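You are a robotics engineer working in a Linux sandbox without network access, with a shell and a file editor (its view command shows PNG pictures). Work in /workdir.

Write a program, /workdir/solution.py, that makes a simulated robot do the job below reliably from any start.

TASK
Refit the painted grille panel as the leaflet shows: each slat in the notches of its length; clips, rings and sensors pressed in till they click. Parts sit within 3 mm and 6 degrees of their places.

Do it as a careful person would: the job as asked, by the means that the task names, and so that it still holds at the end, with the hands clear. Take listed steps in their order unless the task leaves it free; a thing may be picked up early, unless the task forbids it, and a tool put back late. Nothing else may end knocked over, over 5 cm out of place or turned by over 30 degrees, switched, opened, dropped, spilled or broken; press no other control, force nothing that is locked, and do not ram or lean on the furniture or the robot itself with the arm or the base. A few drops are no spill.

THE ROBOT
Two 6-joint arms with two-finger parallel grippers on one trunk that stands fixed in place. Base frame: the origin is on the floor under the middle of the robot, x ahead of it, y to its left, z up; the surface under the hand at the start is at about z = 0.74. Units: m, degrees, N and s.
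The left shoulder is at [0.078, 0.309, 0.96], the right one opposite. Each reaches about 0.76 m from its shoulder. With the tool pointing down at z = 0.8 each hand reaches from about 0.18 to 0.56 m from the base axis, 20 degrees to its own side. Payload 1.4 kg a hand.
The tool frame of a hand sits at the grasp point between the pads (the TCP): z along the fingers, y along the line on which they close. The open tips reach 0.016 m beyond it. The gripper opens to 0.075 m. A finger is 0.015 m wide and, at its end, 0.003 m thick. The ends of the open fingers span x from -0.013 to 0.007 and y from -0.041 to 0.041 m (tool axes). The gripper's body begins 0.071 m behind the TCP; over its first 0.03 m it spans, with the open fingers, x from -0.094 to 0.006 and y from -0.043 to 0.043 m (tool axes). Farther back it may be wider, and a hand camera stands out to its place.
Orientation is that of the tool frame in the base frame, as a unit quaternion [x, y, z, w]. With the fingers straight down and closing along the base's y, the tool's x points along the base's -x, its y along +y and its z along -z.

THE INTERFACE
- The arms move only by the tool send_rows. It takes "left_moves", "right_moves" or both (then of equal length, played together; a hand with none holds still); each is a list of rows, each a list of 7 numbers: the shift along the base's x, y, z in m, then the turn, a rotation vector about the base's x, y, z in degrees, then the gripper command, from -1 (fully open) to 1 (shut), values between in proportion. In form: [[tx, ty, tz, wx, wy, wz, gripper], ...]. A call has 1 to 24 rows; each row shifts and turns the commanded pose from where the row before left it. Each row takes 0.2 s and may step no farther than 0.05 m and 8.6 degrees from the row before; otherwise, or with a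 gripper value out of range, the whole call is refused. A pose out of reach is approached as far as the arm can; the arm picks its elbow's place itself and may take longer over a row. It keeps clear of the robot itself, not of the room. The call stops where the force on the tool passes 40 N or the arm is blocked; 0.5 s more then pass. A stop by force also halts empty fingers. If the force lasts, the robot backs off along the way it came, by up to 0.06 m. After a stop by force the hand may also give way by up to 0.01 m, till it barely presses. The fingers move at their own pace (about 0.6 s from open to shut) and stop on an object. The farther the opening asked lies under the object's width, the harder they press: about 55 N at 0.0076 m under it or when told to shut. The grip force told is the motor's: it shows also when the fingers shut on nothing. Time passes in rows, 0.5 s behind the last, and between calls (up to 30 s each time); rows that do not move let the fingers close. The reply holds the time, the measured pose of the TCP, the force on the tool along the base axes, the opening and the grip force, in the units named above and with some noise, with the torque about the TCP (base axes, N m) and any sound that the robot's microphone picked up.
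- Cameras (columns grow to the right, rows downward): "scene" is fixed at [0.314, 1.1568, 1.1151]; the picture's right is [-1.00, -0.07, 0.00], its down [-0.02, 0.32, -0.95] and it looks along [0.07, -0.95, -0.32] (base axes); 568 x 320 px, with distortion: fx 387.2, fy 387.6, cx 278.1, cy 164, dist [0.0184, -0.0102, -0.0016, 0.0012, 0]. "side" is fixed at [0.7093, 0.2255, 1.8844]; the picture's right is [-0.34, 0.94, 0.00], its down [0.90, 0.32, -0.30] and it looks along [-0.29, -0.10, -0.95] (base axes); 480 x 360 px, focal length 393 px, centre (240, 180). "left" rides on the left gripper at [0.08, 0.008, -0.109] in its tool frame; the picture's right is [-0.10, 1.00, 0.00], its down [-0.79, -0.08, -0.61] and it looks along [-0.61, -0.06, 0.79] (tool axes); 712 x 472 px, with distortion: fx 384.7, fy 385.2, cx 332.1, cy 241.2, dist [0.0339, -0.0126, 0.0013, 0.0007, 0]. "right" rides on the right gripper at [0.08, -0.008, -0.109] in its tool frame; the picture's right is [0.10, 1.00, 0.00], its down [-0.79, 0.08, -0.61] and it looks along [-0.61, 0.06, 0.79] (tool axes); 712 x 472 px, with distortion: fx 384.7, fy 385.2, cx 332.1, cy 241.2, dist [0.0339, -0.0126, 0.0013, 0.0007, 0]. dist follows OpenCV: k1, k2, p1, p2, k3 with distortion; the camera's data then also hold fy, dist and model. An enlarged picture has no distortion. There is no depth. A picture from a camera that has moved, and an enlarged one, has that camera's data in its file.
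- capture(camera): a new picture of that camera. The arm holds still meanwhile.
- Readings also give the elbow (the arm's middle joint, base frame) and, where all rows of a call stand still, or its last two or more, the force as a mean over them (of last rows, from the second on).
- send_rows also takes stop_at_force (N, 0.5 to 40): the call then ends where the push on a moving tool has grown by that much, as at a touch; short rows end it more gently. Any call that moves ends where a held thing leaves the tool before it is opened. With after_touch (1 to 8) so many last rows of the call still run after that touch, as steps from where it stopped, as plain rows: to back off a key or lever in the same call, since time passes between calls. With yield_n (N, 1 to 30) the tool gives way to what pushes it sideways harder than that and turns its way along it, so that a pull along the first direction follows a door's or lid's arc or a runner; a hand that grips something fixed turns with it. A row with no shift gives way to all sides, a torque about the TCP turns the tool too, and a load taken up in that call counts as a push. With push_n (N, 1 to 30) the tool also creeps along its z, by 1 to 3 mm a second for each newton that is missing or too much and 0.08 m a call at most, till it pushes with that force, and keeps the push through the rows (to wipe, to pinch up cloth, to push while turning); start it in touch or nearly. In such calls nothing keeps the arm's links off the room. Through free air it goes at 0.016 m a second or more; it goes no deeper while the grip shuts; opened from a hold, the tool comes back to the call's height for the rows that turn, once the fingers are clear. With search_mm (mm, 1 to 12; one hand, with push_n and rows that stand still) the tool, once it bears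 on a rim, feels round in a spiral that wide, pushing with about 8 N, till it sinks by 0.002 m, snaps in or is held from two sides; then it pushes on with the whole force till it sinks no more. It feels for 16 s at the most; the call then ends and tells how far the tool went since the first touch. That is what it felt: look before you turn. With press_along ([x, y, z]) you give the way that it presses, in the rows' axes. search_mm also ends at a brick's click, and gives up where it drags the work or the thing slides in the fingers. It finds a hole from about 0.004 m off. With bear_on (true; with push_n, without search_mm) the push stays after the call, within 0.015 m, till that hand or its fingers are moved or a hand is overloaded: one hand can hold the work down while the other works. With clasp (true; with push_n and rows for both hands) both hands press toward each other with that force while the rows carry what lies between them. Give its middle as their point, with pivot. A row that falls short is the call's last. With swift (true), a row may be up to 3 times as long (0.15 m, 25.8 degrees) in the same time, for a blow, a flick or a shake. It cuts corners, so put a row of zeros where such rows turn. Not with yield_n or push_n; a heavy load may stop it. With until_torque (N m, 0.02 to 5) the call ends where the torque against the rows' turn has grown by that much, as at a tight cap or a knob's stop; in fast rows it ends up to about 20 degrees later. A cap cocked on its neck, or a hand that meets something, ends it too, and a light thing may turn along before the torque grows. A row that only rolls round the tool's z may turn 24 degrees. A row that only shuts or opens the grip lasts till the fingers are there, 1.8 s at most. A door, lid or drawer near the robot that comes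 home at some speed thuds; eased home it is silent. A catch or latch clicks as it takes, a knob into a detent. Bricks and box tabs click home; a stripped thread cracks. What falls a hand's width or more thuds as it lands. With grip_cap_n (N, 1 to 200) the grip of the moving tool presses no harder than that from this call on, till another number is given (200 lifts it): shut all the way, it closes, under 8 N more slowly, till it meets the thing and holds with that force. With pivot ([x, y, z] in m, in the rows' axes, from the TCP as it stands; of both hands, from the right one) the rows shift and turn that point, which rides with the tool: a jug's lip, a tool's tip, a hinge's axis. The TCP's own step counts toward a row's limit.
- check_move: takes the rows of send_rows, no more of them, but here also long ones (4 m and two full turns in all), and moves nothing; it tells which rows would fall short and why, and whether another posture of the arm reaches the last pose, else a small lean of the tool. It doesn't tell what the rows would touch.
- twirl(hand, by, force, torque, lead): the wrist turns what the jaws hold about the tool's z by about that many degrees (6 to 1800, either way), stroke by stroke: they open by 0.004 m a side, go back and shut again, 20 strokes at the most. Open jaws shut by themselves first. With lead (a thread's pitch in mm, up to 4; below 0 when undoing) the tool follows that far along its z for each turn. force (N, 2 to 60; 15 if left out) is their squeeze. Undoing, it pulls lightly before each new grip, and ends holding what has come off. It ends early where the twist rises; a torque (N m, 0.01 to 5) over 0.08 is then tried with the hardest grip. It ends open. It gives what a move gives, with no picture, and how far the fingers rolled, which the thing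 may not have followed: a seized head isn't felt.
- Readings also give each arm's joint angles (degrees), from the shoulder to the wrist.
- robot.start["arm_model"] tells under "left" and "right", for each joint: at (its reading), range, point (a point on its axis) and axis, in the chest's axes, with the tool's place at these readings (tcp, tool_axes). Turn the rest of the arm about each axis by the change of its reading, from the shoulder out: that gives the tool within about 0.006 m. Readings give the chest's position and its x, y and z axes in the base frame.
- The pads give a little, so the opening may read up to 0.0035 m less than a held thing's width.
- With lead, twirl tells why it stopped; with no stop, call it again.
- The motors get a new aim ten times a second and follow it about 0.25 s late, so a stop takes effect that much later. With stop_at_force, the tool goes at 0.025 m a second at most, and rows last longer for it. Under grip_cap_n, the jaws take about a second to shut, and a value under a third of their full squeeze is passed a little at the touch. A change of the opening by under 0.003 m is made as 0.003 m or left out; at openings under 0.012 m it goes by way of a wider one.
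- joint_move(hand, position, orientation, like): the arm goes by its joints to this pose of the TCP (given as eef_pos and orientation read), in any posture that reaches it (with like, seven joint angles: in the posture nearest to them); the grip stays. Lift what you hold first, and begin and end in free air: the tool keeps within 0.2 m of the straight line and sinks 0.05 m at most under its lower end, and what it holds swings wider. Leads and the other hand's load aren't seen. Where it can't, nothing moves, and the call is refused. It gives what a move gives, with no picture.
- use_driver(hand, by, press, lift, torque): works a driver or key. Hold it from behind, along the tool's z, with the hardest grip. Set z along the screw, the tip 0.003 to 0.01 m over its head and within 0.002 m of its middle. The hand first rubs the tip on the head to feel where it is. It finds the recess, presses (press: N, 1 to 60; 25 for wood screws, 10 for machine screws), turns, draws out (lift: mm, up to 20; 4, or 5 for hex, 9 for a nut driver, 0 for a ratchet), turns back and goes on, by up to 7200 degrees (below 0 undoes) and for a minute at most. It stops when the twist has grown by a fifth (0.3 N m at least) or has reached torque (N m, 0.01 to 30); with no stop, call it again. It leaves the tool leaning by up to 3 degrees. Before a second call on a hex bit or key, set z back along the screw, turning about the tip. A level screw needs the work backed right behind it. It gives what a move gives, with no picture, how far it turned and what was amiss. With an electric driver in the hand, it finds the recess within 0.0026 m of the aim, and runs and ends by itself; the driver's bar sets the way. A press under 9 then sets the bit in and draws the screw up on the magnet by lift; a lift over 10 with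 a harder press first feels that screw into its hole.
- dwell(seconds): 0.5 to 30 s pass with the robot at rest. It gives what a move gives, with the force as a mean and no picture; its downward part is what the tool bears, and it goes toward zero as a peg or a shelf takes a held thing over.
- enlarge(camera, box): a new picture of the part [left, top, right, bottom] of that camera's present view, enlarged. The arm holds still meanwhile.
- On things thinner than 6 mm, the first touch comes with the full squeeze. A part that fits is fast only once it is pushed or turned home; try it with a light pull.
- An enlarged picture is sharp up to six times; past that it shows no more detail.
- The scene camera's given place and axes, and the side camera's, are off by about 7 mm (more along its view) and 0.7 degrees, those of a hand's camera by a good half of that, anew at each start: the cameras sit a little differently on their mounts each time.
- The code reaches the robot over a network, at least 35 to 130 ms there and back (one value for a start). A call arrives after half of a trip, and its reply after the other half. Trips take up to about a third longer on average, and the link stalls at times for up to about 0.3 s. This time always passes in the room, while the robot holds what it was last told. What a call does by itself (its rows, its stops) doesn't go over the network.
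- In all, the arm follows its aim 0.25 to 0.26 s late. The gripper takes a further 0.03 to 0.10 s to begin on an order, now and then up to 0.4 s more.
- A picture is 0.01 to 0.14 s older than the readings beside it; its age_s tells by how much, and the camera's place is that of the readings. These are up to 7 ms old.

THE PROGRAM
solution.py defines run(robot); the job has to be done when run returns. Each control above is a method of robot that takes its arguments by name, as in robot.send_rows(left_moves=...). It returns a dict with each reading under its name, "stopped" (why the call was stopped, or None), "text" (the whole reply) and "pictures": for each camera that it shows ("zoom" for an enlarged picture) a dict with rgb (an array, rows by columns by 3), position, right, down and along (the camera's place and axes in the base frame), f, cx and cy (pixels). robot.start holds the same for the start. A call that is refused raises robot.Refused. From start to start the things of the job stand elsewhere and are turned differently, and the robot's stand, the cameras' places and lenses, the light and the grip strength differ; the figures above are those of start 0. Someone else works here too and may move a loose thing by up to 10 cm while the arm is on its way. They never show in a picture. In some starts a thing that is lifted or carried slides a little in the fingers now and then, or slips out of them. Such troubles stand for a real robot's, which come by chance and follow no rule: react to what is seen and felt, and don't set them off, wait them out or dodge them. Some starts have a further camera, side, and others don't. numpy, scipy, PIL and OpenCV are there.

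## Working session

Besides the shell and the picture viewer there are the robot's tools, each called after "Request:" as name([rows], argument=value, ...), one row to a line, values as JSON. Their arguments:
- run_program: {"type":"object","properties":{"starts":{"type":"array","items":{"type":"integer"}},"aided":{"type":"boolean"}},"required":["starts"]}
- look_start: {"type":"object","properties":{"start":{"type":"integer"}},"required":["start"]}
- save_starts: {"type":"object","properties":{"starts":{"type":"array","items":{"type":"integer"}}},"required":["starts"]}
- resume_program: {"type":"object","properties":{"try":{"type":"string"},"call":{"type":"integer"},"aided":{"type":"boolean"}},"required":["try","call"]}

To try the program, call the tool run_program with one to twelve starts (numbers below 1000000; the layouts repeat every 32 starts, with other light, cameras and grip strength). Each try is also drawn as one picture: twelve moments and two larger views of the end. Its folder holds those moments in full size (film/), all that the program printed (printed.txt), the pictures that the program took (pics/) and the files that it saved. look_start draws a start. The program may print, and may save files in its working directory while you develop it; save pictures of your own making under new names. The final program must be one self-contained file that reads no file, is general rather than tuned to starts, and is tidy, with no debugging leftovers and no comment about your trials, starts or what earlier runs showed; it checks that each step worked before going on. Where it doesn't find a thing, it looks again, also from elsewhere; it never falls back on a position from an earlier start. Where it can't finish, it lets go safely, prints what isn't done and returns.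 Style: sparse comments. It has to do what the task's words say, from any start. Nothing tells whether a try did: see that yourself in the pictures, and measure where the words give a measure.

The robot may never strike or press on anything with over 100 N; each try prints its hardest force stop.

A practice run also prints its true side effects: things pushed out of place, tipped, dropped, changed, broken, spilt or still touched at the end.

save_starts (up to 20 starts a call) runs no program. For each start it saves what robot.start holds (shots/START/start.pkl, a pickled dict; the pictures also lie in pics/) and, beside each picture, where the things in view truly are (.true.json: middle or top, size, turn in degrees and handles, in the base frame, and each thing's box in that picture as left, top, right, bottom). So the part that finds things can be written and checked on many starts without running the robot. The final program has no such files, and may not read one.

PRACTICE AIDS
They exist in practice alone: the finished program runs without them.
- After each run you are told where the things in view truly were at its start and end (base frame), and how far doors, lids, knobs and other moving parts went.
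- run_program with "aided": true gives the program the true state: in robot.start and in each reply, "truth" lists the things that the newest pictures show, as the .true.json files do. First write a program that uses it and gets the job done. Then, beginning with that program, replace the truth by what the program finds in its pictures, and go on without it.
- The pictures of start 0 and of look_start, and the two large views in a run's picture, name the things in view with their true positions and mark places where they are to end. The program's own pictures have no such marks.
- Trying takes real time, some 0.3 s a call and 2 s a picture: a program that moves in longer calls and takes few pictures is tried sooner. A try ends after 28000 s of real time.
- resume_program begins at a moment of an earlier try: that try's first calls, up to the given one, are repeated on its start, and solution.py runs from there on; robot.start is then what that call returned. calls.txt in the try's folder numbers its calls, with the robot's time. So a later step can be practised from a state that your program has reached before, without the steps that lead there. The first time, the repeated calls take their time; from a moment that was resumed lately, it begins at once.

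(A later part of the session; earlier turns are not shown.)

```bash
cd /workdir; cat src/g_bench.py src/h_grasp.py
```

```text
# ---------------------------------------------------------------- what is known of the bench

class Bench:
    """The arms, and all that their cameras have shown."""

    def __init__(self, robot):
        chest = frame(robot.start["chest axes"], robot.start["chest position"])
        self.robot = robot
        self.calibration = Calibration({side: Chain(robot.start["arm_model"][side], chest) for side in ("left", "right")})
        self.arms = [Arm(robot, side, self.calibration) for side in ("left", "right")]
        self.parts = []
        self.refuted = []
        self.parked = set()
        self.leaflet = None
        self.blocks = []
        self.fixed = None
        self.table = None
        self.surveyed = False
        self.greys = {arm.side: [] for arm in self.arms}

    def from_base(self, T):
        return inv(self.calibration.panel()) @ T

    def fixtures(self):
        unknown = (box_shape((570, 950), (-250, 600), (740, 900)), self.from_base(np.eye(4)))
        return [(PANEL, np.eye(4)), (STAND, self.from_base(np.eye(4))), unknown if self.leaflet is None else (LEAFLET, self.leaflet)] + self.blocks

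    def placed(self, but=None):
        return [(part.shape, part.T) for part in self.parts if part is not but]

    def relief(self, but=None):
        if not self.surveyed:
            return Relief(self.fixtures() + [(box_shape((-750, 650), (-900, 900), (-30, 50)), np.eye(4))])
        if self.fixed is None:
            self.fixed = Relief(self.fixtures())
        return Relief(self.placed(but), self.fixed)

    def outline_of(self, arm):
        points = hand_points(arm.opening if arm.load is None else arm.width, arm.mount[:3, 3])
        if arm.load is None:
            return points
        load = apply(arm.hold, arm.load.shape.points)
        return np.vstack([points, np.c_[load, np.zeros(len(load))]])

    def travel(self, arm, goal, opening=0.0):
        for other in self.arms:
            if other is not arm:
                self.park(other)
        self.parked.discard(arm.side)
        self.follow(arm, goal, opening)

    def follow(self, arm, goal, opening=0.0):
        relief = self.relief(arm.load)
        if arm.load is None:
            depth = relief.depth(arm.tool[None], self.outline_of(arm), 2)[0]
            if depth > -3 * MM:
                arm.withdraw(raised(arm.tool, depth + 12 * MM))
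            arm.opening = opening
        for _ in range(3):
            legs = route(arm, goal, self.outline_of(arm), relief)
            if legs is None:
                break
            stopped = arm.send(arm.steps(legs))
            arm.error = np.zeros(6)
            miss = gap(arm.tool, goal)
            note("travel", arm.side, (goal[:3, 3] / MM).round(), "miss", (miss[:3] / MM).round(1), (miss[3:] / DEG).round(1), stopped)
            if norm(miss[:3]) < 15 * MM and norm(miss[3:]) < 6 * DEG:
                return
            note("SHORT", stopped)
            if stopped not in (None, "out of reach"):
                arm.move(raised(arm.tool, 30 * MM))
        arm.failures.append(goal)
        raise Trouble("the hand finds no clear way")

    def park(self, arm):
        if arm.side not in self.parked:
            outward = np.sign(arm.chain.base[1])
            self.follow(arm, self.calibration.tool(arm.side, np.array([55 * outward, -5, 95, 85, 0, 0]) * DEG))
            self.parked.add(arm.side)

    def look(self, arm):
        view = arm.look()
        if arm.load is not None:
            arm.load.T = arm.tool @ arm.hold
        view.located = self.locate(arm, view)
        self.greys[arm.side] += filter(None, [view.table_grey()])
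        view.grey = np.median(self.greys[arm.side][-9:] or [view.grey])
        return view

    def locate(self, arm, view):
        """Finds the panel in a view, which tells where the hand truly is and sharpens the calibration."""
        laden, others = copy.copy(view), self.placed(arm.load)
        if arm.load is not None:
            laden.riders = view.riders + [(arm.load.shape, inv(arm.mount) @ arm.hold)]
        cov = self.calibration.doubt(arm.side, arm.q)
        doubt = np.sqrt(np.trace(cov[:3, :3])) + 0.3 * np.sqrt(np.trace(cov[3:, 3:]))
        if doubt > 12 * MM:
            share, start = sight_panel(view, span(12 * DEG if self.calibration.views else np.pi, 3 * DEG))
            note("paint", round(share, 2))
            if share < 0.12:
                return False
            start = refine([laden], PANEL, start, 4 * cov, view.eye, others, ((16, 8), (12, 6)), np.eye(4)).T
            fit = pin_down([laden], PANEL, start, 4 * cov, view.eye, others, 0.8, np.eye(4), np.diag([3 * MM] * 3 + [0.7 * DEG] * 3) ** 2)
        else:
            fit = pin_down([laden], PANEL, np.eye(4), 4 * cov, view.eye, others, 0.8, guesses=2 * cov)
            if fit.count > 30 and fit.score < 0.85:
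                cov = self.calibration.doubt(arm.side, arm.q, 0.8 * DEG)
                wider = pin_down([laden], PANEL, np.eye(4), 4 * cov, view.eye, others, guesses=cov)
                note("wider", round(fit.score, 2), fit.count, round(wider.score, 2), wider.count)
                fit = wider if wider.score > fit.score + 0.06 and wider.count > 30 else fit
        note("locate", arm.side, "doubt", round(doubt / MM, 1), "score", round(fit.score, 2), fit.count, "off", (gap(view.T, inv(fit.T) @ view.T) / UNITS).round(2))
        if fit.count < 16 or fit.score < 0.7 + 0.004 * max(50 - fit.count, 0):
            return False
        view.T = inv(fit.T) @ view.T
        self.calibration.add(arm.side, arm.q, view.T, fit.cov)
        arm.error = gap(self.calibration.tool(arm.side, arm.q), view.T @ inv(arm.mount))
        return True

    def view_of(self, targets, distance, arms=None, unlike=(), axis=(0, 0, 0)):
        """A view of some points by the arm that has the best one, from another side (of axis) than the views in unlike."""
        for attempt in range(4):
            arm, T = self.viewpoint(np.reshape(targets, (-1, 3)), distance, arms or self.arms, unlike, axis)
            try:
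                self.travel(arm, T)
                return self.look(arm)
            except Trouble:
                if attempt == 3:
                    raise

    def viewpoint(self, targets, distance, arms, unlike, axis):
        relief, options = self.relief(), []
        across = np.eye(3) - np.outer(axis, axis)
        for arm in arms:
            poses, cost = viewpoints(arm, targets, distance, self.outline_of(arm), relief)
            cameras = poses @ arm.mount
            for view in unlike:
                turned = np.linalg.norm(gap(view.T, cameras)[:, 3:], axis=1)
                parallax = np.arccos(np.clip(unit((cameras[:, :3, 3] - targets.mean(0)) @ across) @ unit((view.eye - targets.mean(0)) @ across), -1, 1))
                cost = cost + 5 * np.maximum(1 - turned / (70 * DEG), 0) + 6 * np.maximum(1 - parallax / (35 * DEG), 0)
            options.append((cost.min() + 2 * (arm.side in self.parked), arm, poses[cost.argmin()]))
        cost, arm, T = min(options, key=lambda option: option[0])
        if not np.isfinite(cost):
            raise Trouble("no camera can be brought there")
        return arm, T

    def measure_mounts(self):
        for arm in self.arms:
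            picture = self.robot.start["pictures"][arm.side]
            for _ in range(3):
                mount, score = fit_fingers([View(picture, arm.nominal_mount)], arm.width)
                note("fingers", arm.side, round(score, 2), (gap(arm.nominal_mount, mount)[:3] / MM).round(1))
                if score > 0.7:
                    self.calibration.mounts[arm.side] = mount
                    break
                arm.move(shift(0.03, 0, 0.01) @ arm.tool)
                picture = arm.picture()
            arm.grip(0)

    def find_panel(self):
        for x, y in ((0.48, 0.15), (0.48, 0.4), (0.48, -0.1), (0.33, 0.15), (0.6, 0.15)):
            view = self.view_of(self.from_base(shift(x, y, 0.76))[:3, 3], 0.38, self.arms[:1] if y > 0 else self.arms[1:])
            if view.located:
                return view
        raise Trouble("the panel can't be found")

    def sweep(self, known):
        """Tool poses for each arm which, with the known views, show the whole table within reach."""
        x, y = grid(np.arange(0.18, 0.8, 0.03), np.arange(-0.51, 0.79, 0.03)).T
        cells = self.from_base(shift(x, y, 0.75))[np.hypot(x - 0.06, np.abs(y) - 0.3) < 0.76, :3, 3]
        relief = self.relief()
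        cells = cells[Relief(self.fixtures()).height(cells) < TABLE + 10 * MM]
        wanted = np.ones(len(cells)) - sum(sharpness(view, view.T[None], cells)[0] for view in known)
        azimuth, out, z, yaw, tilt = grid(span(66 * DEG, 11 * DEG), (0.26, 0.34, 0.42, 0.48), (-0.03, 0.03, 0.08), span(108 * DEG, 27 * DEG), span(15 * DEG, 15 * DEG)).T
        options, gains = [], []
        for arm in self.arms:
            poses = self.from_base(shift(*arm.chain.base) @ spin(azimuth) @ shift(out, 0, z) @ tool_turn(yaw, tilt))
            poses = poses[strain(arm, poses) < 1]
            poses = poses[relief.depth(poses, self.outline_of(arm), 3) < -20 * MM]
            options += [(arm, T) for T in poses]
            sample = arm.view(arm.lens)
            gains += [sharpness(sample, batch @ arm.mount, cells) for batch in batches(poses, 200)]
        gains, chosen = np.vstack(gains), []
        while len(chosen) < 20:
            worth = np.minimum(gains, np.maximum(wanted, 0)) @ np.maximum(wanted, 0)
            if worth.max() < 2:
                break
            chosen.append(options[worth.argmax()])
            wanted = wanted - gains[worth.argmax()]
        return chosen

    def calibrate(self, arm):
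        near = np.sign(self.from_base(shift(*arm.chain.base))[1, 3]) * (0.05 if arm.side == "left" else 0.14)
        views = []
        while sum(view.located for view in views) < 4 and len(views) < 8:
            views.append(self.view_of((0, near, 0), (0.33, 0.3, 0.24, 0.3)[len(views) % 4], [arm], views))
        return views

    def look_ahead(self, arm):
        """Views of the far side of the table, till one shows the leaflet."""
        views = []
        for aside, tilt in ((0, 15), (0.05, 25), (-0.05, 8)):
            self.travel(arm, self.from_base(shift(0.42, self.calibration.values[1] + aside, 0.93) @ tool_turn(0, tilt * DEG)))
            views.append(self.look(arm))
            self.leaflet = find_leaflet(views[-1])
            if self.leaflet is not None:
                break
        return views

    def visit(self, arm, poses):
        views = []
        while poses:
            apart = np.abs(self.calibration.angles(arm.side, np.array(poses))[0] - arm.q).max(1)
            with contextlib.suppress(Trouble):
                self.travel(arm, poses.pop(apart.argmin()))
                views.append(self.look(arm))
        return views

    def survey(self):
        self.measure_mounts()
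        self.scan([self.find_panel()] + self.calibrate(self.arms[0]) + self.look_ahead(self.arms[0]))
        sure = [part.middle[:2] for part in self.parts if part.score > 0.7]
        self.table = ConvexHull(np.vstack(sure + [PANEL.hull[:, :2]])).equations

    def scan(self, views, fallen=()):
        """Adds to some views till they show the whole table, and takes stock of what lies on it."""
        stations = self.sweep(views)
        for arm in self.arms:
            if sum(side == arm.side for side, *_ in self.calibration.views) < 3:
                views += self.calibrate(arm)
            views += self.visit(arm, [T for owner, T in stations if owner is arm])
        for view in views:
            if not view.located:
                view.T = self.calibration.tool(*view.source) @ self.calibration.mount(view.source[0])
        corners = self.from_base(shift(*grid((0.15, 0.8), (-0.53, 0.8), [0]).T))[:, :2, 3]
        self.blocks, self.fixed = [], None
        evidence = Evidence(views, corners.min(0), corners.max(0), TABLE, self.fixtures())
        self.blocks = evidence.blocks()
        for part in self.parts:
            part.score *= 1 if part.astray else 0.6
        self.take_stock(find_parts(views, evidence, [family for family in FAMILIES if self.lacking(family)], self.fixtures(), fallen))
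        self.surveyed = True
        keep("survey%d" % _REC.n, dict(views=[pack(v) for v in views], values=self.calibration.values, mounts=self.calibration.mounts))

    def lacking(self, family):
        return sum(len(kind.seats) for kind in family) - sum(part.kind in family and part.seat is not None for part in self.parts)

    def loose(self, family):
        return [part for part in self.parts if part.kind in family and part.seat is None]

    def take_stock(self, found):
        """Adds newly seen parts, and keeps the surest of each family. What a close look has refuted counts for less."""
        for part in found:
            part.score *= 0.6 ** sum(other.kind.width == part.kind.width and overlap(part, other) > 0.6 for other in self.refuted)
        seated = [part for part in self.parts if part.seat is not None]
        loose = distinct(found + self.loose(KINDS))
        self.parts = seated + [part for family in FAMILIES for part in [part for part in loose if part.kind in family][:self.lacking(family)]]
        note("stock", [(part.kind.name[:9], round(float(part.score), 2), *(part.middle[:2] / MM).round().astype(int).tolist()) for part in self.loose(KINDS)])


# ---------------------------------------------------------------- choosing how to hold a part

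TIP_CORNERS = np.array([(6.3, 0, 16), (-7.3, 0, 16)]) * MM
PADS = np.array([-0.5, 0, 12]) * MM
DETOUR = 9.0
BACK_OFF = 90 * MM


@functools.lru_cache(None)
def pinches(tilt):
    """Tool poses for these tilts, with the lowest part of the pads at the origin."""
    G = tool_turn(0.0, tilt)
    across = -0.5 + 5.3 * np.sin(np.clip(1.8 * tilt, -np.pi / 2, np.pi / 2))
    G[:, 0, 3] = -(G[:, 0, 0] * across + G[:, 0, 2] * 16) * MM
    G[:, 2, 3] = -apply(G, TIP_CORNERS)[..., 2].min(1)
    return G


@functools.lru_cache(None)
def grips(kind):
    """Ways to hold a part: the tool's poses in its frame, and what each costs. The steep ones suit a part that isn't upright."""
    tilts = np.r_[np.arange(-54, 61, 3), -144, -132, -90, -72, 72, 90, 108, 120, 129, 135, 141, 147, 156] if kind.round else np.arange(-36, 55, 6)
    tilt, slide = grid(tilts * DEG, kind.slides).T
    G = shift(-slide, 0, kind.floor) @ pinches(tilt)
    steep = np.abs(tilt) > 65 * DEG
    G[steep, :3, 3] = kind.girth * UP - G[steep, :3, :3] @ PADS
    return G, ((np.abs(tilt) - steep * np.pi / 2) / (40 * DEG)) ** 2 + np.abs(slide - kind.slides[0]) / (40 * MM) + 2.5 * (tilt < -25 * DEG)


def stances(kind, T, G, leans=(0,), twists=(0,)):
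    """Tool poses that hold a part at T in each way G: from all its like sides, leaning and twisted by these degrees."""
    if kind.round and np.abs(T[..., 2, 2]).min() > 0.9:
        sides, leans, twists = np.arange(36) * 10, (0,), (0,)
    else:
        sides = (0, 180)
        T = T @ spin(np.arctan2(T[..., 2, 1], T[..., 2, 0])) if kind.round else T
    side, lean, twist = grid(sides, leans, twists).T * DEG
    poses = T[..., None, None, :, :] @ spin(side) @ G[:, None]
    if lean.any() or twist.any():
        pads = shift(*np.moveaxis(apply(poses, PADS), -1, 0))
        level = pads @ spin(np.arctan2(poses[..., 1, 1], poses[..., 0, 1]))
        poses = level @ spin(twist) @ turn(1, lean) @ inv(level) @ poses
    return poses, np.abs(lean) / (5 * DEG) + np.abs(twist) / (6 * DEG)


def berth(arm, poses, opening, relief):
    """What it costs to have the hand at these poses; infinite where it can't be."""
    flat, points = poses.reshape(-1, 4, 4), hand_points(opening, arm.mount[:3, 3])
    cost = strain(arm, flat)
    for level, price in ((0, np.inf), (1, 4.0), (2, 1.0), (3, 0.2)):
        open_ = np.isfinite(cost)
        cost[open_] += np.where(relief.depth(flat[open_], points, level) > -0.8 * MM, price, 0)
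    open_ = np.isfinite(cost)
    cost[open_] += 0.3 * strain(arm, shift(0, 0, 35 * MM) @ flat[open_])
    return (cost + misgivings(arm, flat)).reshape(poses.shape[:-2])


def best_of(cost, *others):
    """The least cost along the last axis, and what goes with it."""
    k = tuple(np.indices(cost.shape[:-1])) + (cost.argmin(-1),)
    return cost[k], *(other[k] for other in others)


def takings(arm, kind, T, G, relief, loose=True):
    """For a part at T and each way G: the cost, pose and opening at which the arm takes it best."""
    ways = [(6, span(32 * loose, 8), (0,))]
    if loose and not kind.round:
        ways.append((13, span(24, 12), (-45, -30, -15, 15, 30, 45)))
    options = []
    for margin, leans, twists in ways:
        opening = min(kind.width + 2 * margin * MM, OPEN)
        poses, cost = stances(kind, T, G, leans, twists)
        tips = hand_points(opening, np.zeros(3))
        foot = apply(T, kind.shape.hull)[..., 2].min(-1)[..., None, None]
        rise = np.maximum(foot + 2.4 * MM - apply(poses, tips[tips[:, 2] > 15 * MM, :3])[..., 2].min(-1), 0)
        poses[..., 2, 3] += rise
        cost = cost + np.where(rise > 5 * MM, np.inf, rise / (2 * MM)) + berth(arm, poses, opening, relief) + (margin > 6)
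        options.append((cost, poses, np.full(cost.shape, opening)))
    return best_of(*(np.concatenate(column, T.ndim - 1) for column in zip(*options)))


def seizings(arm, part, relief):
    """Grips from above that will lift a part however it lies: their costs, poses and openings."""
    kind = part.kind
    yaws = np.arange(24) * 15 * DEG if kind.round else heading(part.T[:3, 0]) + np.array([0, np.pi])
    slide, yaw, tilt, depth = grid(np.unique(np.r_[kind.slides, 0, -kind.slides]), yaws, span(54 * DEG, 9 * DEG), np.array([7, 4, 2]) * MM).T
    middles, across = apply(part.T, np.c_[slide, 0 * slide, 0 * slide + kind.girth]), spin(yaw)[:, :3, 1]
    extents = across @ part.corners.T - (across * middles).sum(1)[:, None]
    middles += across * (extents.min(1) + extents.max(1))[:, None] / 2
    middles[:, 2] = np.maximum(middles[:, 2] - depth, part.corners[:, 2].min() + 2.4 * MM)
    poses, widths = shift(*middles.T) @ spin(yaw) @ pinches(tilt), np.ptp(extents, axis=1)
    openings = np.minimum(np.round(widths / (3 * MM) + 4) * 3 * MM, OPEN)
    cost = (tilt / (40 * DEG)) ** 2 + (widths - widths.min()) / (3 * MM) + (7 * MM - depth) / (2 * MM) + np.abs(slide) / (100 * MM)
    for opening in np.unique(openings):
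        cost[openings == opening] += berth(arm, poses[openings == opening], opening, relief)
    return cost, poses, openings


def dipped(poses, degrees):
    return poses @ shift(*PADS) @ turn(1, -degrees * DEG) @ shift(*-PADS)


def puttings(arm, kind, T, G, relief, dips=(0,)):
    """For each way G that a part is held: the cost and pose at which the arm puts it at T best, dipped by such degrees."""
    poses, cost = stances(kind, T, G, span(6, 2))
    poses = np.concatenate([dipped(poses, dip) for dip in dips], -3)
    cost = np.concatenate([4 * cost + abs(dip) for dip in dips])
    room = berth(arm, poses, kind.width + 4 * MM, relief)
    if kind.slant:
        room = np.maximum(room, berth(arm, raised(dipped(poses, kind.slant), 4 * MM), kind.width, relief))
    return best_of(cost + room, poses)


def pushings(arm, part, relief):
    """The cost and pose at which the arm's fingertips bear best on a part's top, and their opening."""
    opening = 45 * MM if part.kind is RING else 0.0
    tilt = np.arange(-15, 36, 5) * DEG
    G = tool_turn(0.0, tilt)
    G[:, 0, 3] = -(G[:, 0, 0] * (-0.5 + np.clip(tilt / (2 * DEG), -5, 5)) + G[:, 0, 2] * 16) * MM
    G[:, 2, 3] = part.shape.hull[:, 2].max() - apply(G, TIP_CORNERS)[..., 2].min(1)
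    poses = stances(part.kind, part.T, G)[0]
    cost = berth(arm, poses, opening, relief) + (tilt[:, None] / (15 * DEG)) ** 2
    return *best_of(cost.ravel(), poses.reshape(-1, 4, 4)), opening


def squared(kind, hold):
    """A part's pose in the tool frame once the pads have centred it and turned it square to them."""
    if kind.round:
        R = turn_onto(hold[:3, 2], hold[:3, 2] * (1, 0, 1))
    else:
        face = hold[:3, 1 + np.abs(hold[1, 1:3]).argmax()]
        R = turn_onto(face, face * (0, 1, 0))
    hold = shift(*PADS) @ pose(R) @ shift(*-PADS) @ hold
    hold = hold @ spin(np.arctan2(-hold[1, 0], hold[1, 1]) if kind.round else np.pi * (hold[0, 0] > 0))
    return shift(0, -apply(hold, kind.shape.middle)[1], 0) @ hold


def meeting(giver, taker, relief):
    """Where one hand passes its part to the other: the giver's pose, and the taker's grip in the part's frame."""
    kind, width = giver.load.kind, giver.load.kind.width + 24 * MM
    G, own = grips(kind)
    sides = np.arange(0, 360, 30 if kind.round else 180) * DEG
    plain = -G[:, 2, 2] > np.cos(50 * DEG)
    G, own = (spin(sides)[:, None] @ G[plain]).reshape(-1, 4, 4), np.tile(own[plain], len(sides))
    giving, taking = hand_points(giver.width + 14 * MM, giver.mount[:3, 3]), hand_points(width, taker.mount[:3, 3])
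    apart = np.array([(cdist(apply(giver.hold @ grip, taking[:, :3]), giving[:, :3]) - 12 * MM * (taking[:, 3:] + giving[:, 3])).min() for grip in G])
    own = own + np.maximum(50 * MM - apart, 0) / (5 * MM)
    best = [k for k in np.argsort(own)[:30] if apart[k] > 15 * MM]
    x, y, z, yaw, tilt, lean = grid((0.33, 0.42), span(0.06, 0.06), (0.89, 0.95), np.arange(12) * 30 * DEG, span(90 * DEG, 15 * DEG), span(75 * DEG, 15 * DEG)).T
    poses = inv(giver.calibration.panel()) @ shift(x, y, z) @ tool_turn(yaw, tilt, lean)
    poses = poses[strain(giver, poses) < 1]
    poses = poses[relief.depth(poses, giving, 3) < -30 * MM]
    options = [(np.inf, None, None)]
    for k in best:
        others = poses @ giver.hold @ G[k]
        cost = own[k] + strain(giver, poses) + strain(taker, others) + strain(taker, others @ shift(0, 0, -BACK_OFF))
        elbows = [arm.chain.joints(arm.calibration.angles(arm.side, T)[0]) for arm, T in ((giver, poses), (taker, others))]
        room = (elbows[0] - elbows[1])[..., 1].min(1) if giver.side == "left" else (elbows[1] - elbows[0])[..., 1].min(1)
        cost += np.where(room < 0.14, np.inf, np.maximum(0.26 - room, 0) / 0.03) + misgivings(giver, poses)
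        cost[np.isfinite(cost)] += np.where(relief.depth(others[np.isfinite(cost)], taking, 3) > -30 * MM, np.inf, 0)
        options.append((cost.min(), poses[cost.argmin()], G[k]))
    return min(options, key=lambda option: option[0])
```

```bash
cd /workdir; cat src/d_search.py; cat harness.py; cat build.py; ls exp; cat exp/job.py exp/ins.py
```

```text
# ---------------------------------------------------------------- finding things

def blueness(rgb):
    rgb = rgb.astype(np.float32)
    return np.clip(((rgb[..., 2] - rgb[..., 0]) / (rgb.mean(-1) + 20) - 0.1) / 0.25, 0, 1)


class Overhead:
    """A view redrawn as from straight above, on level planes. Columns run along x, rows along y."""

    def __init__(self, view, low, high, step):
        self.view, self.low, self.step = view, np.array(low), step
        self.x, self.y = np.meshgrid(*(np.arange(a, b, step, dtype=np.float32) for a, b in zip(low, high)))

    def layer(self, z):
        uv = self.view.project(np.dstack([self.x, self.y, np.full_like(self.x, z)])).astype(np.float32)
        return cv2.remap(self.view.rgb, uv, None, cv2.INTER_LINEAR, borderMode=cv2.BORDER_REPLICATE), self.view.sees(uv)


def sharpness(view, cameras, points, margin=20):
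    """How well a camera like that of view would show level things at points from each pose, from 0 to 0.75."""
    local = apply(inv(cameras), points)
    uv = view.project(apply(view.T, local))
    rays = points - cameras[:, None, :3, 3]
    detail = view.f[0] * MM * -rays[..., 2] / (rays ** 2).sum(-1)
    seen = view.inside(uv, margin) & view.sees(uv) & (local[..., 2] > 0.05)
    return (np.minimum(detail ** 2, 0.75) * seen).astype(np.float32)


def sight_panel(view, turns):
    """Where the panel is by its paint alone, and the share of the paint that shows there."""
    top = Overhead(view, (-0.45, -0.6), (0.45, 0.6), 4 * MM)
    rgb, seen = top.layer(0)
    paint = (blueness(rgb) - 0.4) * seen
    u, v = np.meshgrid(span(236, 4), span(236, 4))
    found = []
    for a in turns:
        x, y = u * np.cos(a) + v * np.sin(a), np.abs(v * np.cos(a) - u * np.sin(a))
        face = (np.abs(x) < 75) & (y < np.minimum(220, 231 + 0.55 * x)) & ((np.abs(x) > 53) | (y > 98 + x / 4)) & (np.hypot(x - 22, y - 181) > 21)
        match = cv2.filter2D(paint.astype(np.float32), -1, face / (0.6 * face.sum()), borderType=cv2.BORDER_CONSTANT)
        k = match.argmax()
        found.append((match.flat[k], shift(top.x.flat[k], top.y.flat[k]) @ spin(a)))
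    return max(found, key=lambda item: item[0])


def fit_fingers(views, width):
    """The camera's true pose in the tool frame, from views that are placed in that frame."""
    hand, view = hand_shape(width), views[0]
    offsets = grid(span(14 * MM, 0.7 * MM), span(14 * MM, 0.7 * MM), span(8 * MM, 4 * MM)) @ view.T[:3, :3].T
    poses = shift(*offsets.T)
    start = poses[edge_scores(view, hand, np.eye(4), poses).argmax()]
    fit = refine(views, hand, start, [5 * MM] * 3 + [0.25 * DEG] * 3, view.eye, rounds=((6, 3), (5, 2), (3, 1), (3, 0.6)), anchor=np.eye(4))
    return inv(fit.T) @ view.T, fit.score


def find_leaflet(view):
    steps = grid(span(0.1, 4 * MM), span(0.2, 5 * MM), [0], [0], [0], span(8 * DEG, 2 * DEG))
    others, fits = [(PANEL, np.eye(4))], []
    for yaw in (-17 * DEG, 0, 17 * DEG):
        T = shift(0.2, 0, TABLE) @ spin(yaw)
        poses = nudged(T, steps, T[:3, 3])
        T = poses[edge_scores(view, LEAFLET, T, poses, others, 3).argmax()]
        fits.append(refine([view], LEAFLET, T, (0.02, 0.02, 0.001, 0.002, 0.03, 0.1), T[:3, 3], others, ((8, 4), (5, 2), (3, 1))))
    best = max(fits, key=lambda fit: fit.score * (fit.count > 25))
    return best.T if best.score > 0.5 and best.count > 25 else None


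class Evidence:
    """What several views show on level planes over a patch of table or panel: edges by direction, and tones."""

    STEP, LEVELS, RIM = 2 * MM, np.array([6, 11, 15, 21, 26]) * MM, 66
    DARK, LIGHT, WHITE, WOOD = 8, 9, 10, 11

    def __init__(self, views, low, high, ground, fixtures):
        self.low, self.ground = np.array(low), ground
        self.cells = np.ceil((np.array(high) - low) / self.STEP / 4).astype(int) * 4
        sums = np.zeros((len(self.LEVELS), 13, *self.cells), np.uint16)
        coarse = self.low + self.STEP * (4 * grid(*(np.arange(n // 4) for n in self.cells)) + 1.5)
        coarse = np.c_[coarse, np.full(len(coarse), ground + 14 * MM)]
        scene = Scene(fixtures)
        for view in views:
            weight = 30 * sharpness(view, view.T[None], coarse, 3)[0]
            lit = np.nonzero(weight > 2)[0]
            if len(lit):
                weight[lit] *= scene.cast(view.eye, unit(coarse[lit] - view.eye))[0] > np.linalg.norm(coarse[lit] - view.eye, axis=1)
                self.gather(view, (weight * (weight > 2)).astype(np.uint16).reshape(self.cells // 4).repeat(4, 0).repeat(4, 1), sums)
        self.maps = np.zeros((len(self.LEVELS), 12, *(self.cells + 2 * self.RIM)), np.uint8)
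        for level, layer in enumerate(sums):
            self.maps[level, :, self.RIM:-self.RIM, self.RIM:-self.RIM] = layer[:12] * (255 / np.maximum(layer[12], 1)).astype(np.float32)

    def gather(self, view, weights, sums):
        i, j = np.nonzero(weights)
        points = np.c_[self.low + self.STEP * np.c_[i, j], np.full(len(i), self.ground + 14 * MM)]
        flow = [(view.project(points + step) - view.project(points)).astype(np.float32) for step in MM * np.eye(3)[:2]]
        index = [map_index((np.cos(a) * flow[0] + np.sin(a) * flow[1])[:, ::-1] * (-1, 1), np.zeros(1)) for a in np.arange(8) * np.pi / 8]
        for level, height in enumerate(self.LEVELS):
            points[:, 2] = self.ground + height
            uv = view.project(points)
            u, v = np.clip(uv + 0.5, 0, view.size - 1).astype(np.int32).T
            rgb = view.rgb[v, u].astype(np.float32)
            dark, wood = view.darkness(rgb), (rgb[:, 0] > 1.6 * rgb[:, 2] + 8) & (rgb[:, 0] > 0.6 * view.grey)
            layers = [edge_maps(view, 2)[k, v, u] / np.float32(255) for k in index] + [dark, 1 - dark, view.whiteness(rgb), wood, 1]
            weight = 8 * weights[i, j] * view.sees(uv)
            for channel, layer in enumerate(layers):
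                sums[level, channel][i, j] += (layer * weight).astype(np.uint16)

    def spots(self, kind, rest, count):
        """The poses at which a part that rests like this suits the evidence best."""
        x, y, z, direction, channel = template(kind, rest).T
        levels = np.abs(z[:, None] - self.LEVELS).argmin(1)
        best, best_yaw = np.zeros(self.cells, np.uint16), np.zeros(self.cells, np.float32)
        for yaw in yaws_of(kind, rest):
            channels = np.where(channel < 0, np.round((direction + yaw) * 8 / np.pi) % 8, channel).astype(int)
            i, j = np.round(apply(spin(yaw), np.c_[x, y, z])[:, :2] / self.STEP).astype(int).T + self.RIM
            total = np.zeros(self.cells, np.uint16)
            for level, k, a, b in zip(levels, channels, i, j):
                total += self.maps[level, k, a:a + self.cells[0], b:b + self.cells[1]]
            best_yaw[total > best] = yaw
            best = np.maximum(best, total)
        found = []
        while len(found) < count and best.max() > 0.45 * 255 * len(x):
            cell = np.array(np.unravel_index(best.argmax(), best.shape))
            T = shift(*(self.low + self.STEP * cell), self.ground) @ spin(best_yaw[tuple(cell)]) @ kind.rests[rest]
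            found.append((best.max() / 255 / len(x), T))
            taken = cv2.convexHull(np.round((apply(T, kind.shape.hull)[:, :2] - self.low) / self.STEP).astype(np.int32)[:, ::-1].copy())
            cv2.fillConvexPoly(best, taken, 0)
            cv2.polylines(best, [taken], True, 0, 5)
        return found

    def blocks(self):
        """Wooden things on the table, as boxes."""
        wood = cv2.morphologyEx((self.maps[2, self.WOOD] > 110).astype(np.uint8), cv2.MORPH_OPEN, np.ones((5, 5), np.uint8))
        found = []
        for contour in cv2.findContours(wood, cv2.RETR_EXTERNAL, cv2.CHAIN_APPROX_SIMPLE)[0]:
            if cv2.contourArea(contour) > 200:
                s = Shape()
                s.prism((self.low + self.STEP * (cv2.boxPoints(cv2.minAreaRect(contour))[:, ::-1] - self.RIM)) / MM, -30, -8)
                found.append((s.done(), np.eye(4)))
        return found


def yaws_of(kind, rest):
    if kind.round:
        return [0.0] if abs(kind.rests[rest][2, 2]) > 0.99 else np.arange(16) * np.pi / 8
    return np.arange(0, 180 if abs(kind.rests[rest][2, 2]) > 0.99 else 360, 2 if kind in SLATS else 3) * DEG


@functools.lru_cache(None)
def template(kind, rest):
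    """A resting part from above: x, y, height, and an edge's direction or else the channel of a tone."""
    T = kind.rests[rest]
    above = View({"rgb": np.zeros((400, 400, 3)), "f": 1400, "cx": 200, "cy": 200}, shift(0, 0, 1) @ turn(0, np.pi))
    points, tangents, _ = outline(above, kind.shape, T)
    level = (np.abs(tangents[:, 2]) < 0.5) & (points[:, 2] > 3 * MM)
    rows = [thinned(np.c_[points, np.arctan2(tangents[:, 1], tangents[:, 0]), np.full(len(points), -1)][level], 48)]
    size = np.abs(apply(T, kind.shape.hull)).max(0) + 7 * MM
    points = grid(span(size[0], 1.5 * MM), span(size[1], 1.5 * MM), [10 * MM])
    rays, scene = unit(points - above.eye), Scene([(kind.shape, T)])
    depth, tone, _ = scene.cast(above.eye, rays, -1.5 * MM)
    beside = (scene.cast(above.eye, rays, 4 * MM)[2] < 0) & (scene.cast(above.eye, rays, 7 * MM)[2] == 0)
    points[:, 2] = np.where(np.isfinite(depth), 1 - depth, 10 * MM)
    for where, channel, count in ((tone == DARK, Evidence.DARK, 24), (tone == WHITE, Evidence.WHITE, 24), (beside, Evidence.LIGHT, 14)):
        rows.append(thinned(np.c_[points, np.zeros(len(points)), np.full(len(points), channel)][where], count))
    return np.vstack(rows)


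def thinned(rows, count):
    """So many rows whose points lie far apart."""
    chosen, apart = [], np.ones(len(rows))
    for _ in range(min(count, len(rows))):
        chosen.append(apart.argmax())
        apart = np.minimum(apart, np.linalg.norm(rows[:, :2] - rows[chosen[-1], :2], axis=1))
    return rows[chosen]


def fit_resting(view, kind, T, others, reach=6 * MM, rise=1.5 * MM, any_way=True):
    """A part that rests about at T, fitted to a view and scored. A round one that lies may point any way."""
    middle = apply(T, kind.shape.middle)
    axes = spin(0 if kind.round else heading(T[:3, 0]))[:3, :3]
    across = span(reach, max(1.2 * MM, reach / 12))
    grazing = angle_between(view.eye - middle, UP) > 55 * DEG
    offsets = grid(across if kind.round else [0], across, span(3 * MM * grazing, 1.5 * MM)) @ axes.T
    lying = kind.round and abs(T[2, 2]) < 0.99
    fits = []
    for yaw in np.arange(8 if lying and any_way else 1) * np.pi / 4:
        start = moved(T, np.r_[0, 0, 0, 0, 0, yaw], middle)
        turns = span(16 * DEG, 8 * DEG) if lying else [0] if kind.round else span(reach / 0.12, 0.7 * DEG)
        poses = nudged(start, np.array([np.r_[offset, 0, 0, a] for offset in offsets for a in turns]), middle)
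        scores = edge_scores(view, kind.shape, start, poses, others)
        if not kind.round:
            start = poses[scores.argmax()]
            along = span((8 if kind in SLATS else 2) * reach, MM)
            poses = start @ shift(along)
            scores = edge_scores(view, kind.shape, start, poses, others) - 0.5 * np.abs(along)
        fits.append((scores.max(), poses[scores.argmax()]))
    best = Part(kind, T, 0.0)
    for _, start in sorted(fits, key=lambda item: -item[0])[:3]:
        level = 4 * DEG if lying else 0.4 * DEG
        fit = refine([view], kind.shape, start, (4 * MM, 4 * MM, rise, level, level, 10 * DEG), None, others)
        like, sight = likeness(view, kind.shape, fit.T, others)
        if fit.score * like > best.score:
            best.T, best.score, best.sight, best.edges = fit.T, fit.score * like, sight, fit.score
            best.dev = (round(fit.score, 2), round(float(like), 2), fit.count)  # dev
    return best


def overlap(a, b):
    outlines = [cv2.convexHull(part.corners[:, :2].astype(np.float32) * 1000) for part in (a, b)]
    return cv2.intersectConvexConvex(*outlines)[0] / min(map(cv2.contourArea, outlines))


def find_parts(views, evidence, families, others, fallen=()):
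    """All parts of these families that the views show on the table, the surest first. Fallen kinds may lie in any way."""
    jobs = []
    for family in families:
        kind = family[(len(family) - 1) // 2]
        for rest in range(len(kind.rests) if kind in fallen else 1):
            for rough, T in evidence.spots(kind, rest, 3 * len(family) * len(kind.seats) + 2):
                corners = apply(T, kind.shape.hull)
                merits = np.array([np.sqrt(sharpness(view, view.T[None], corners, 6)[0]).mean() for view in views])
                jobs += [(k, family, T, rough) for k in np.argsort(-merits)[:2] if merits[k] > 0.7 * merits.max() > 0]
    found = []
    for k, family, T, rough in sorted(jobs, key=lambda job: job[0]):
        part = max((fit_resting(views[k], kind, T, others) for kind in family), key=lambda part: part.score)
        ray = part.middle - views[k].eye
        part.T = shift(*ray * (evidence.ground - part.corners[:, 2].min()) / ray[2]) @ part.T
        part.rough, part.view = rough, k  # dev
        part.score *= min(part.sight + 0.15, 1)
        found.append(part)
    return distinct([part for part in found if part.score > 0.35])


def distinct(parts):
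    """The surest of parts that would lie in each other, the surest first."""
    kept = []
    for part in sorted(parts, key=lambda part: -part.score):
        if all(overlap(part, other) < 0.3 or (part.astray or other.astray) and part.kind.width != other.kind.width for other in kept):
            kept.append(part)
    return kept


def along_rays(kind, T, eye):
    """Poses that look like T from eye, but lie higher, lower or aslant."""
    heights = np.arange(-30, 25, 3) * MM
    ends = apply(T, kind.ends)
    rays = (ends - eye) / (ends - eye)[:, 2:]
    if kind.round:
        height, a, b = grid(heights, span(30 * DEG, 15 * DEG), span(30 * DEG, 15 * DEG)).T
        steps = np.c_[np.outer(height, rays.mean(0)), a, b, 0 * a]
    else:
        lifted = ends + grid(heights, heights)[..., None] * rays
        steps = np.c_[lifted.mean(1) - ends.mean(0), np.cross(T[:3, 0], unit(lifted[:, 0] - lifted[:, 1]))]
    return nudged(T, steps, ends.mean(0))


def find_astray(views, kind, around, seats, others, relief):
    """Parts that lie on the panel or on other things: sought in each view alone, then moved along its rays till all agree."""
    def likeliest(T, poses):
        scores = sum(edge_scores(view, kind.shape, T, poses) for view in views)
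        return scores.max(), poses[scores.argmax()]

    guesses = []
    for view in views:
        evidence = Evidence([view], around[:2] - 0.14, around[:2] + 0.14, 0.0, others[:1])
        for rest in range(len(kind.rests)):
            for _, T in evidence.spots(kind, rest, 10):
                score, T = likeliest(T, along_rays(kind, T, view.eye))
                guesses.append((score, T) if kind.round else likeliest(T, T @ shift(span(50 * MM, MM))))
    found = []
    for T in seats + [T for _, T in sorted(guesses, key=lambda guess: -guess[0])[:24]]:
        fit = refine(views, kind.shape, T, [3 * MM] * 3 + [8 * DEG] * 3, None, others)
        points = apply(fit.T, kind.shape.points)
        buried = np.mean(relief.height(points) > points[:, 2] + 3 * MM) > 0.2
        borne = (relief.height(points, 3) - points[:, 2]).max() > -4 * MM and relief.height(points, 2).max() > TABLE
        if fit.count > 40 and (borne and not buried or any(kind.apart(fit.T, seat) < kind.entry / 2 for seat in seats)):
            like, sight = np.mean([likeness(view, kind.shape, fit.T, others) for view in views], 0)
            found.append(Part(kind, fit.T, fit.score * like * min(sight + 0.4, 1), astray=True))
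            found[-1].dev = (round(fit.score, 2), round(float(like), 2), fit.count, round(float(sight), 2))  # dev
    return distinct([part for part in found if part.score > 0.35])


# ---------------------------------------------------------------- dev harness
import pickle as _pickle, time as _time, traceback as _tb, os as _os
_LOG = None
_REC = None


def note(*a):
    if _LOG is not None:
        with np.printoptions(suppress=True, linewidth=200):
            __import__("builtins").print("[%d %.0fs]" % (_REC.n, _REC.t), *a, file=_LOG, flush=True)


def keep(name, thing):
    if _LOG is not None:
        _pickle.dump(thing, open(name + ".pkl", "wb"))


class Recorder:
    def __init__(self, robot, n=0, first=None):
        self.robot, self.start, self.Refused, self.n, self.t = robot, first or robot.start, robot.Refused, n, 0
        self.file = open("calls.pkl", "wb")
        self.truth = {}
        self.last = robot.start
        _pickle.dump(("start", {}, self.start), self.file)

    def __getattr__(self, name):
        def call(**k):
            r = getattr(self.robot, name)(**k)
            self.n += 1
            self.t = r.get("time", self.t)
            self.last = r
            s = dict(r)
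            s["pictures"] = {c: {a: b for a, b in p.items() if a != "rgb"} for c, p in r.get("pictures", {}).items()}
            _pickle.dump((name, k, s), self.file)
            self.file.flush()
            return r
        return call


def begin(robot, n=0, first=None):
    global _LOG, _REC
    _LOG = open("log.txt", "w")
    _REC = Recorder(robot, n, first)
    return _REC


UNITS = np.array([MM] * 3 + [DEG] * 3)


def attitude(T):
    return round(np.degrees(np.arcsin(np.clip(-T[2, 0], -1, 1)))), round(np.degrees(np.arcsin(T[2, 1]))), round(heading(-T[:3, 0]) / DEG)


def pack(view):
    return dict(rgb=view.rgb, f=view.f[0], fy=view.f[1], cx=view.centre[0] + .5, cy=view.centre[1] + .5, dist=view.dist, T=view.T, rider=view.riders[0][1],
                width=2 * np.abs(view.riders[0][0].corners[0][:, 1]).min(), grey=view.grey, located=view.located)


def unpack(p):
    view = View(p, p["T"], [(hand_shape(p.get("width", 0.0)), p["rider"])], p.get("grey", 150.0))
    view.located = p.get("located", False)
    return view


def state_of(b):
    return dict(cal={k: getattr(b.calibration, k) for k in ("mounts", "views", "values", "spread")},
                parts=[(p.kind.name, p.T, p.score, p.seat, p.astray) for p in b.parts], parked=b.parked, leaflet=b.leaflet, greys=b.greys,
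                blocks=[shape.corners[0] / MM for shape, _ in b.blocks], n=_REC.n, extra={k: getattr(b, k) for k in ("table",) if hasattr(b, k)},
                arms=[dict(opening=a.opening, error=a.error, hold=a.hold, origin=a.origin, read=a.read, width=a.width, load=None if a.load is None else b.parts.index(a.load)) for a in b.arms])


def save_state(b):
    keep("state%d" % _REC.n, state_of(b))


def restore(b, state):
    for k, v in state["cal"].items():
        setattr(b.calibration, k, v)
    kinds = {k.name: k for k in KINDS}
    for name, T, score, seat, *more in state["parts"]:
        b.parts.append(Part(kinds[name], T, score, *more))
        b.parts[-1].seat = seat
    for corners in state["blocks"]:
        s = Shape()
        s.solid(corners)
        b.blocks.append((s.done(), np.eye(4)))
    b.parked, b.leaflet, b.greys, b.surveyed = state["parked"], state["leaflet"], state["greys"], True
    b.__dict__.update(state["extra"])
    for a, d in zip(b.arms, state["arms"]):
        a.opening, a.error, a.hold, a.load = d["opening"], d["error"], d["hold"], None if d["load"] is None else b.parts[d["load"]]
        if "read" in d:
            a.origin, a.read, a.width = d["origin"], d["read"], d["width"]
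            a.q = a.chain.angles(a.read)[0]
    return b


def first_of(folder):
    return _pickle.load(open(folder + "/calls.pkl", "rb"))[2]


def offline(folder, state):
    from types import SimpleNamespace
    if not isinstance(state, dict):
        state = _pickle.load(open(f"{folder}/state{state}.pkl", "rb"))
    b = Job(SimpleNamespace(start=first_of(folder), Refused=KeyError))
    return restore(b, state)


def load_state(cls, robot, folder, n):
    state = _pickle.load(open(f"{folder}/state{n}.pkl", "rb"))
    first = first_of(folder)
    robot = begin(robot, state["n"], first)
    b = cls(robot)
    restore(b, state)
    b.arms[0].take(robot.dwell(seconds=0.5))
    b.arms[1].take(robot.last)
    return b


def tell(b, part):
    truth = _REC.last.get("truth")
    if truth:
        things = truth["things"] if isinstance(truth, dict) else truth
        here = apply(b.calibration.panel(), part.middle)
        same = [t for t in things if t["name"] == part.kind.name]
        if same:
            t = min(same, key=lambda t: norm(np.array(t["centre"]) - here))
            axis = (b.calibration.panel() @ part.T)[:3]
            note("    truth-est", ((np.array(t["centre"]) - here) / MM).round(1), "z", t["centre"][2], "tilt", t["tilt"], "est", round(angle_between(axis[:, 2], UP) / DEG, 1),
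                 "yaw", "" if part.kind.round else round(wrap(t["yaw"] - heading(axis[:, 0]) / DEG + 90 * (part.kind is TRIM), 180), 1))
"""build.py [exp.py | final]: core.py for offline use; solution.py = core + harness + experiment, or the final program."""
import glob,sys,re
src=''.join(open(f).read() for f in sorted(glob.glob('/workdir/src/[a-z]_*.py')))
dev=src+open('/workdir/harness.py').read()
open('/workdir/core.py','w').write(dev)
if 'final' in sys.argv:
    out=''.join(l for l in src.splitlines(True) if not re.match(r'\s*(note|keep)\(',l) and not l.rstrip().endswith('# dev'))
    compile(out,'solution.py','exec')
    open('/workdir/solution.py','w').write(out)
elif len(sys.argv)>1:
    open('/workdir/solution.py','w').write(dev+'\n\n'+open(sys.argv[1]).read())
first.py
ins.py
job.py
survey.py
START = int(_os.getcwd().split("start")[-1]) if "start" in _os.getcwd() else 0


class Dropper(Job):
    """Dev only: lets parts fall on their way, to practise finding them again."""
    rng = np.random.default_rng(START)
    drops = {}

    def present(self, arm, place, posed, dip=0):
        part = arm.load
        family = part.kind.width
        far = norm(part.T[:3, 3] - place[:3, 3]) > 0.06
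        if far and self.drops.get(family, 0) < (5 if part.kind in SLATS else len(part.kind.seats) + 1) and self.rng.random() < 0.75 and any(place is s for s in part.kind.seats):
            self.drops[family] = self.drops.get(family, 0) + 1
            cost, poses = puttings(arm, part.kind, raised(place, 2.5 * MM), inv(arm.hold)[None], self.relief(part), span(dip, 3))
            steps = arm.steps(route(arm, posed(poses[0] @ arm.hold) @ inv(arm.hold), self.outline_of(arm), self.relief(part)))
            k = int(self.rng.uniform(0.25, 1.0) * len(steps))
            rows = [[*map(float, s[:3]), *map(float, s[3:] / DEG), 1.0 if i < k - 1 else 1 - 2 * min(part.kind.width + 0.008, OPEN) / OPEN] for i, s in enumerate(steps[:k + 1])]
            for batch in batches(rows, 24):
                arm.take(self.robot.send_rows(**{arm.side + "_moves": batch}))
            part.T, arm.load, arm.error = arm.tool @ arm.hold, None, np.zeros(6)
            arm.grip(part.kind.width + 0.008)
            note("DROPPED", part.kind.name, k, len(steps), (part.middle / MM).round())
            raise Gone(part, "was dropped on purpose")
        return super().present(arm, place, posed, dip)

    def pretend(self, part):
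        note("PRETEND", part.kind.name)
        part.seat = self.open_seats(part.kind)[0]
        if part not in self.parts:
            self.parts.append(part)

    def find_again(self, family, lost):
        self.search(family, lost, [])
        if sum(part.score > 0.45 for part in self.loose(family)) < self.lacking(family):
            self.pretend(Part(lost.kind, lost.kind.seats[self.open_seats(lost.kind)[0]]))
            self.take_stock([])

    def fit_one(self, family):
        try:
            super().fit_one(family)
        except Gone as gone:
            if "can't be taken" not in str(gone):
                raise
            self.pretend(gone.part)


def run(robot):
    import resource
    robot = begin(robot)
    job = (Dropper if START >= 3200 else Job)(robot)
    try:
        job.survey()
        save_state(job)
        for family in FAMILIES:
            try:
                job.fit_family(family)
            except Trouble as trouble:
                note("FAILED", trouble)
                print("FAILED", trouble)
                job.leave()
    except Exception:
        note(_tb.format_exc())
        print("EXC")
    job.leave()
    note("cpu", _time.process_time(), "rss", resource.getrusage(resource.RUSAGE_SELF).ru_maxrss // 1024)
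START = int(_os.getcwd().split("start")[-1]) if "start" in _os.getcwd() else 0


def print(*a, **k):
    pass


class Tester(Job):
    rng = np.random.default_rng(START)
    bias = np.zeros(3)

    def present(self, arm, place, posed, dip=0):
        target = super().present(arm, place, posed, dip)
        note("BIAS", (self.bias / MM).round(1), attitude(target @ inv(arm.hold)))
        target, self.bias = target @ shift(*self.bias), np.zeros(3)
        return target

    def lay_in(self, arm, seat):
        kind = arm.load.kind
        for trial in range(3 if kind in SLATS else 6):
            self.bias = self.rng.uniform(-1, 1, 3) * ((3.5, 1.5, 1.5) if kind in SLATS else (2.5, 1.8, 1.5)) * MM
            super().lay_in(arm, seat)
            arm.withdraw(raised(arm.tool, kind.entry + 8 * MM))
        super().lay_in(arm, seat)


def run(robot):
    robot = begin(robot)
    job = Tester(robot)
    try:
        job.survey()
        save_state(job)
        for family in FAMILIES[:3]:
            try:
                job.fit_family(family)
            except Trouble as trouble:
                note("FAILED", trouble)
                job.leave()
    except Exception:
        note(_tb.format_exc())
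    job.leave()
```

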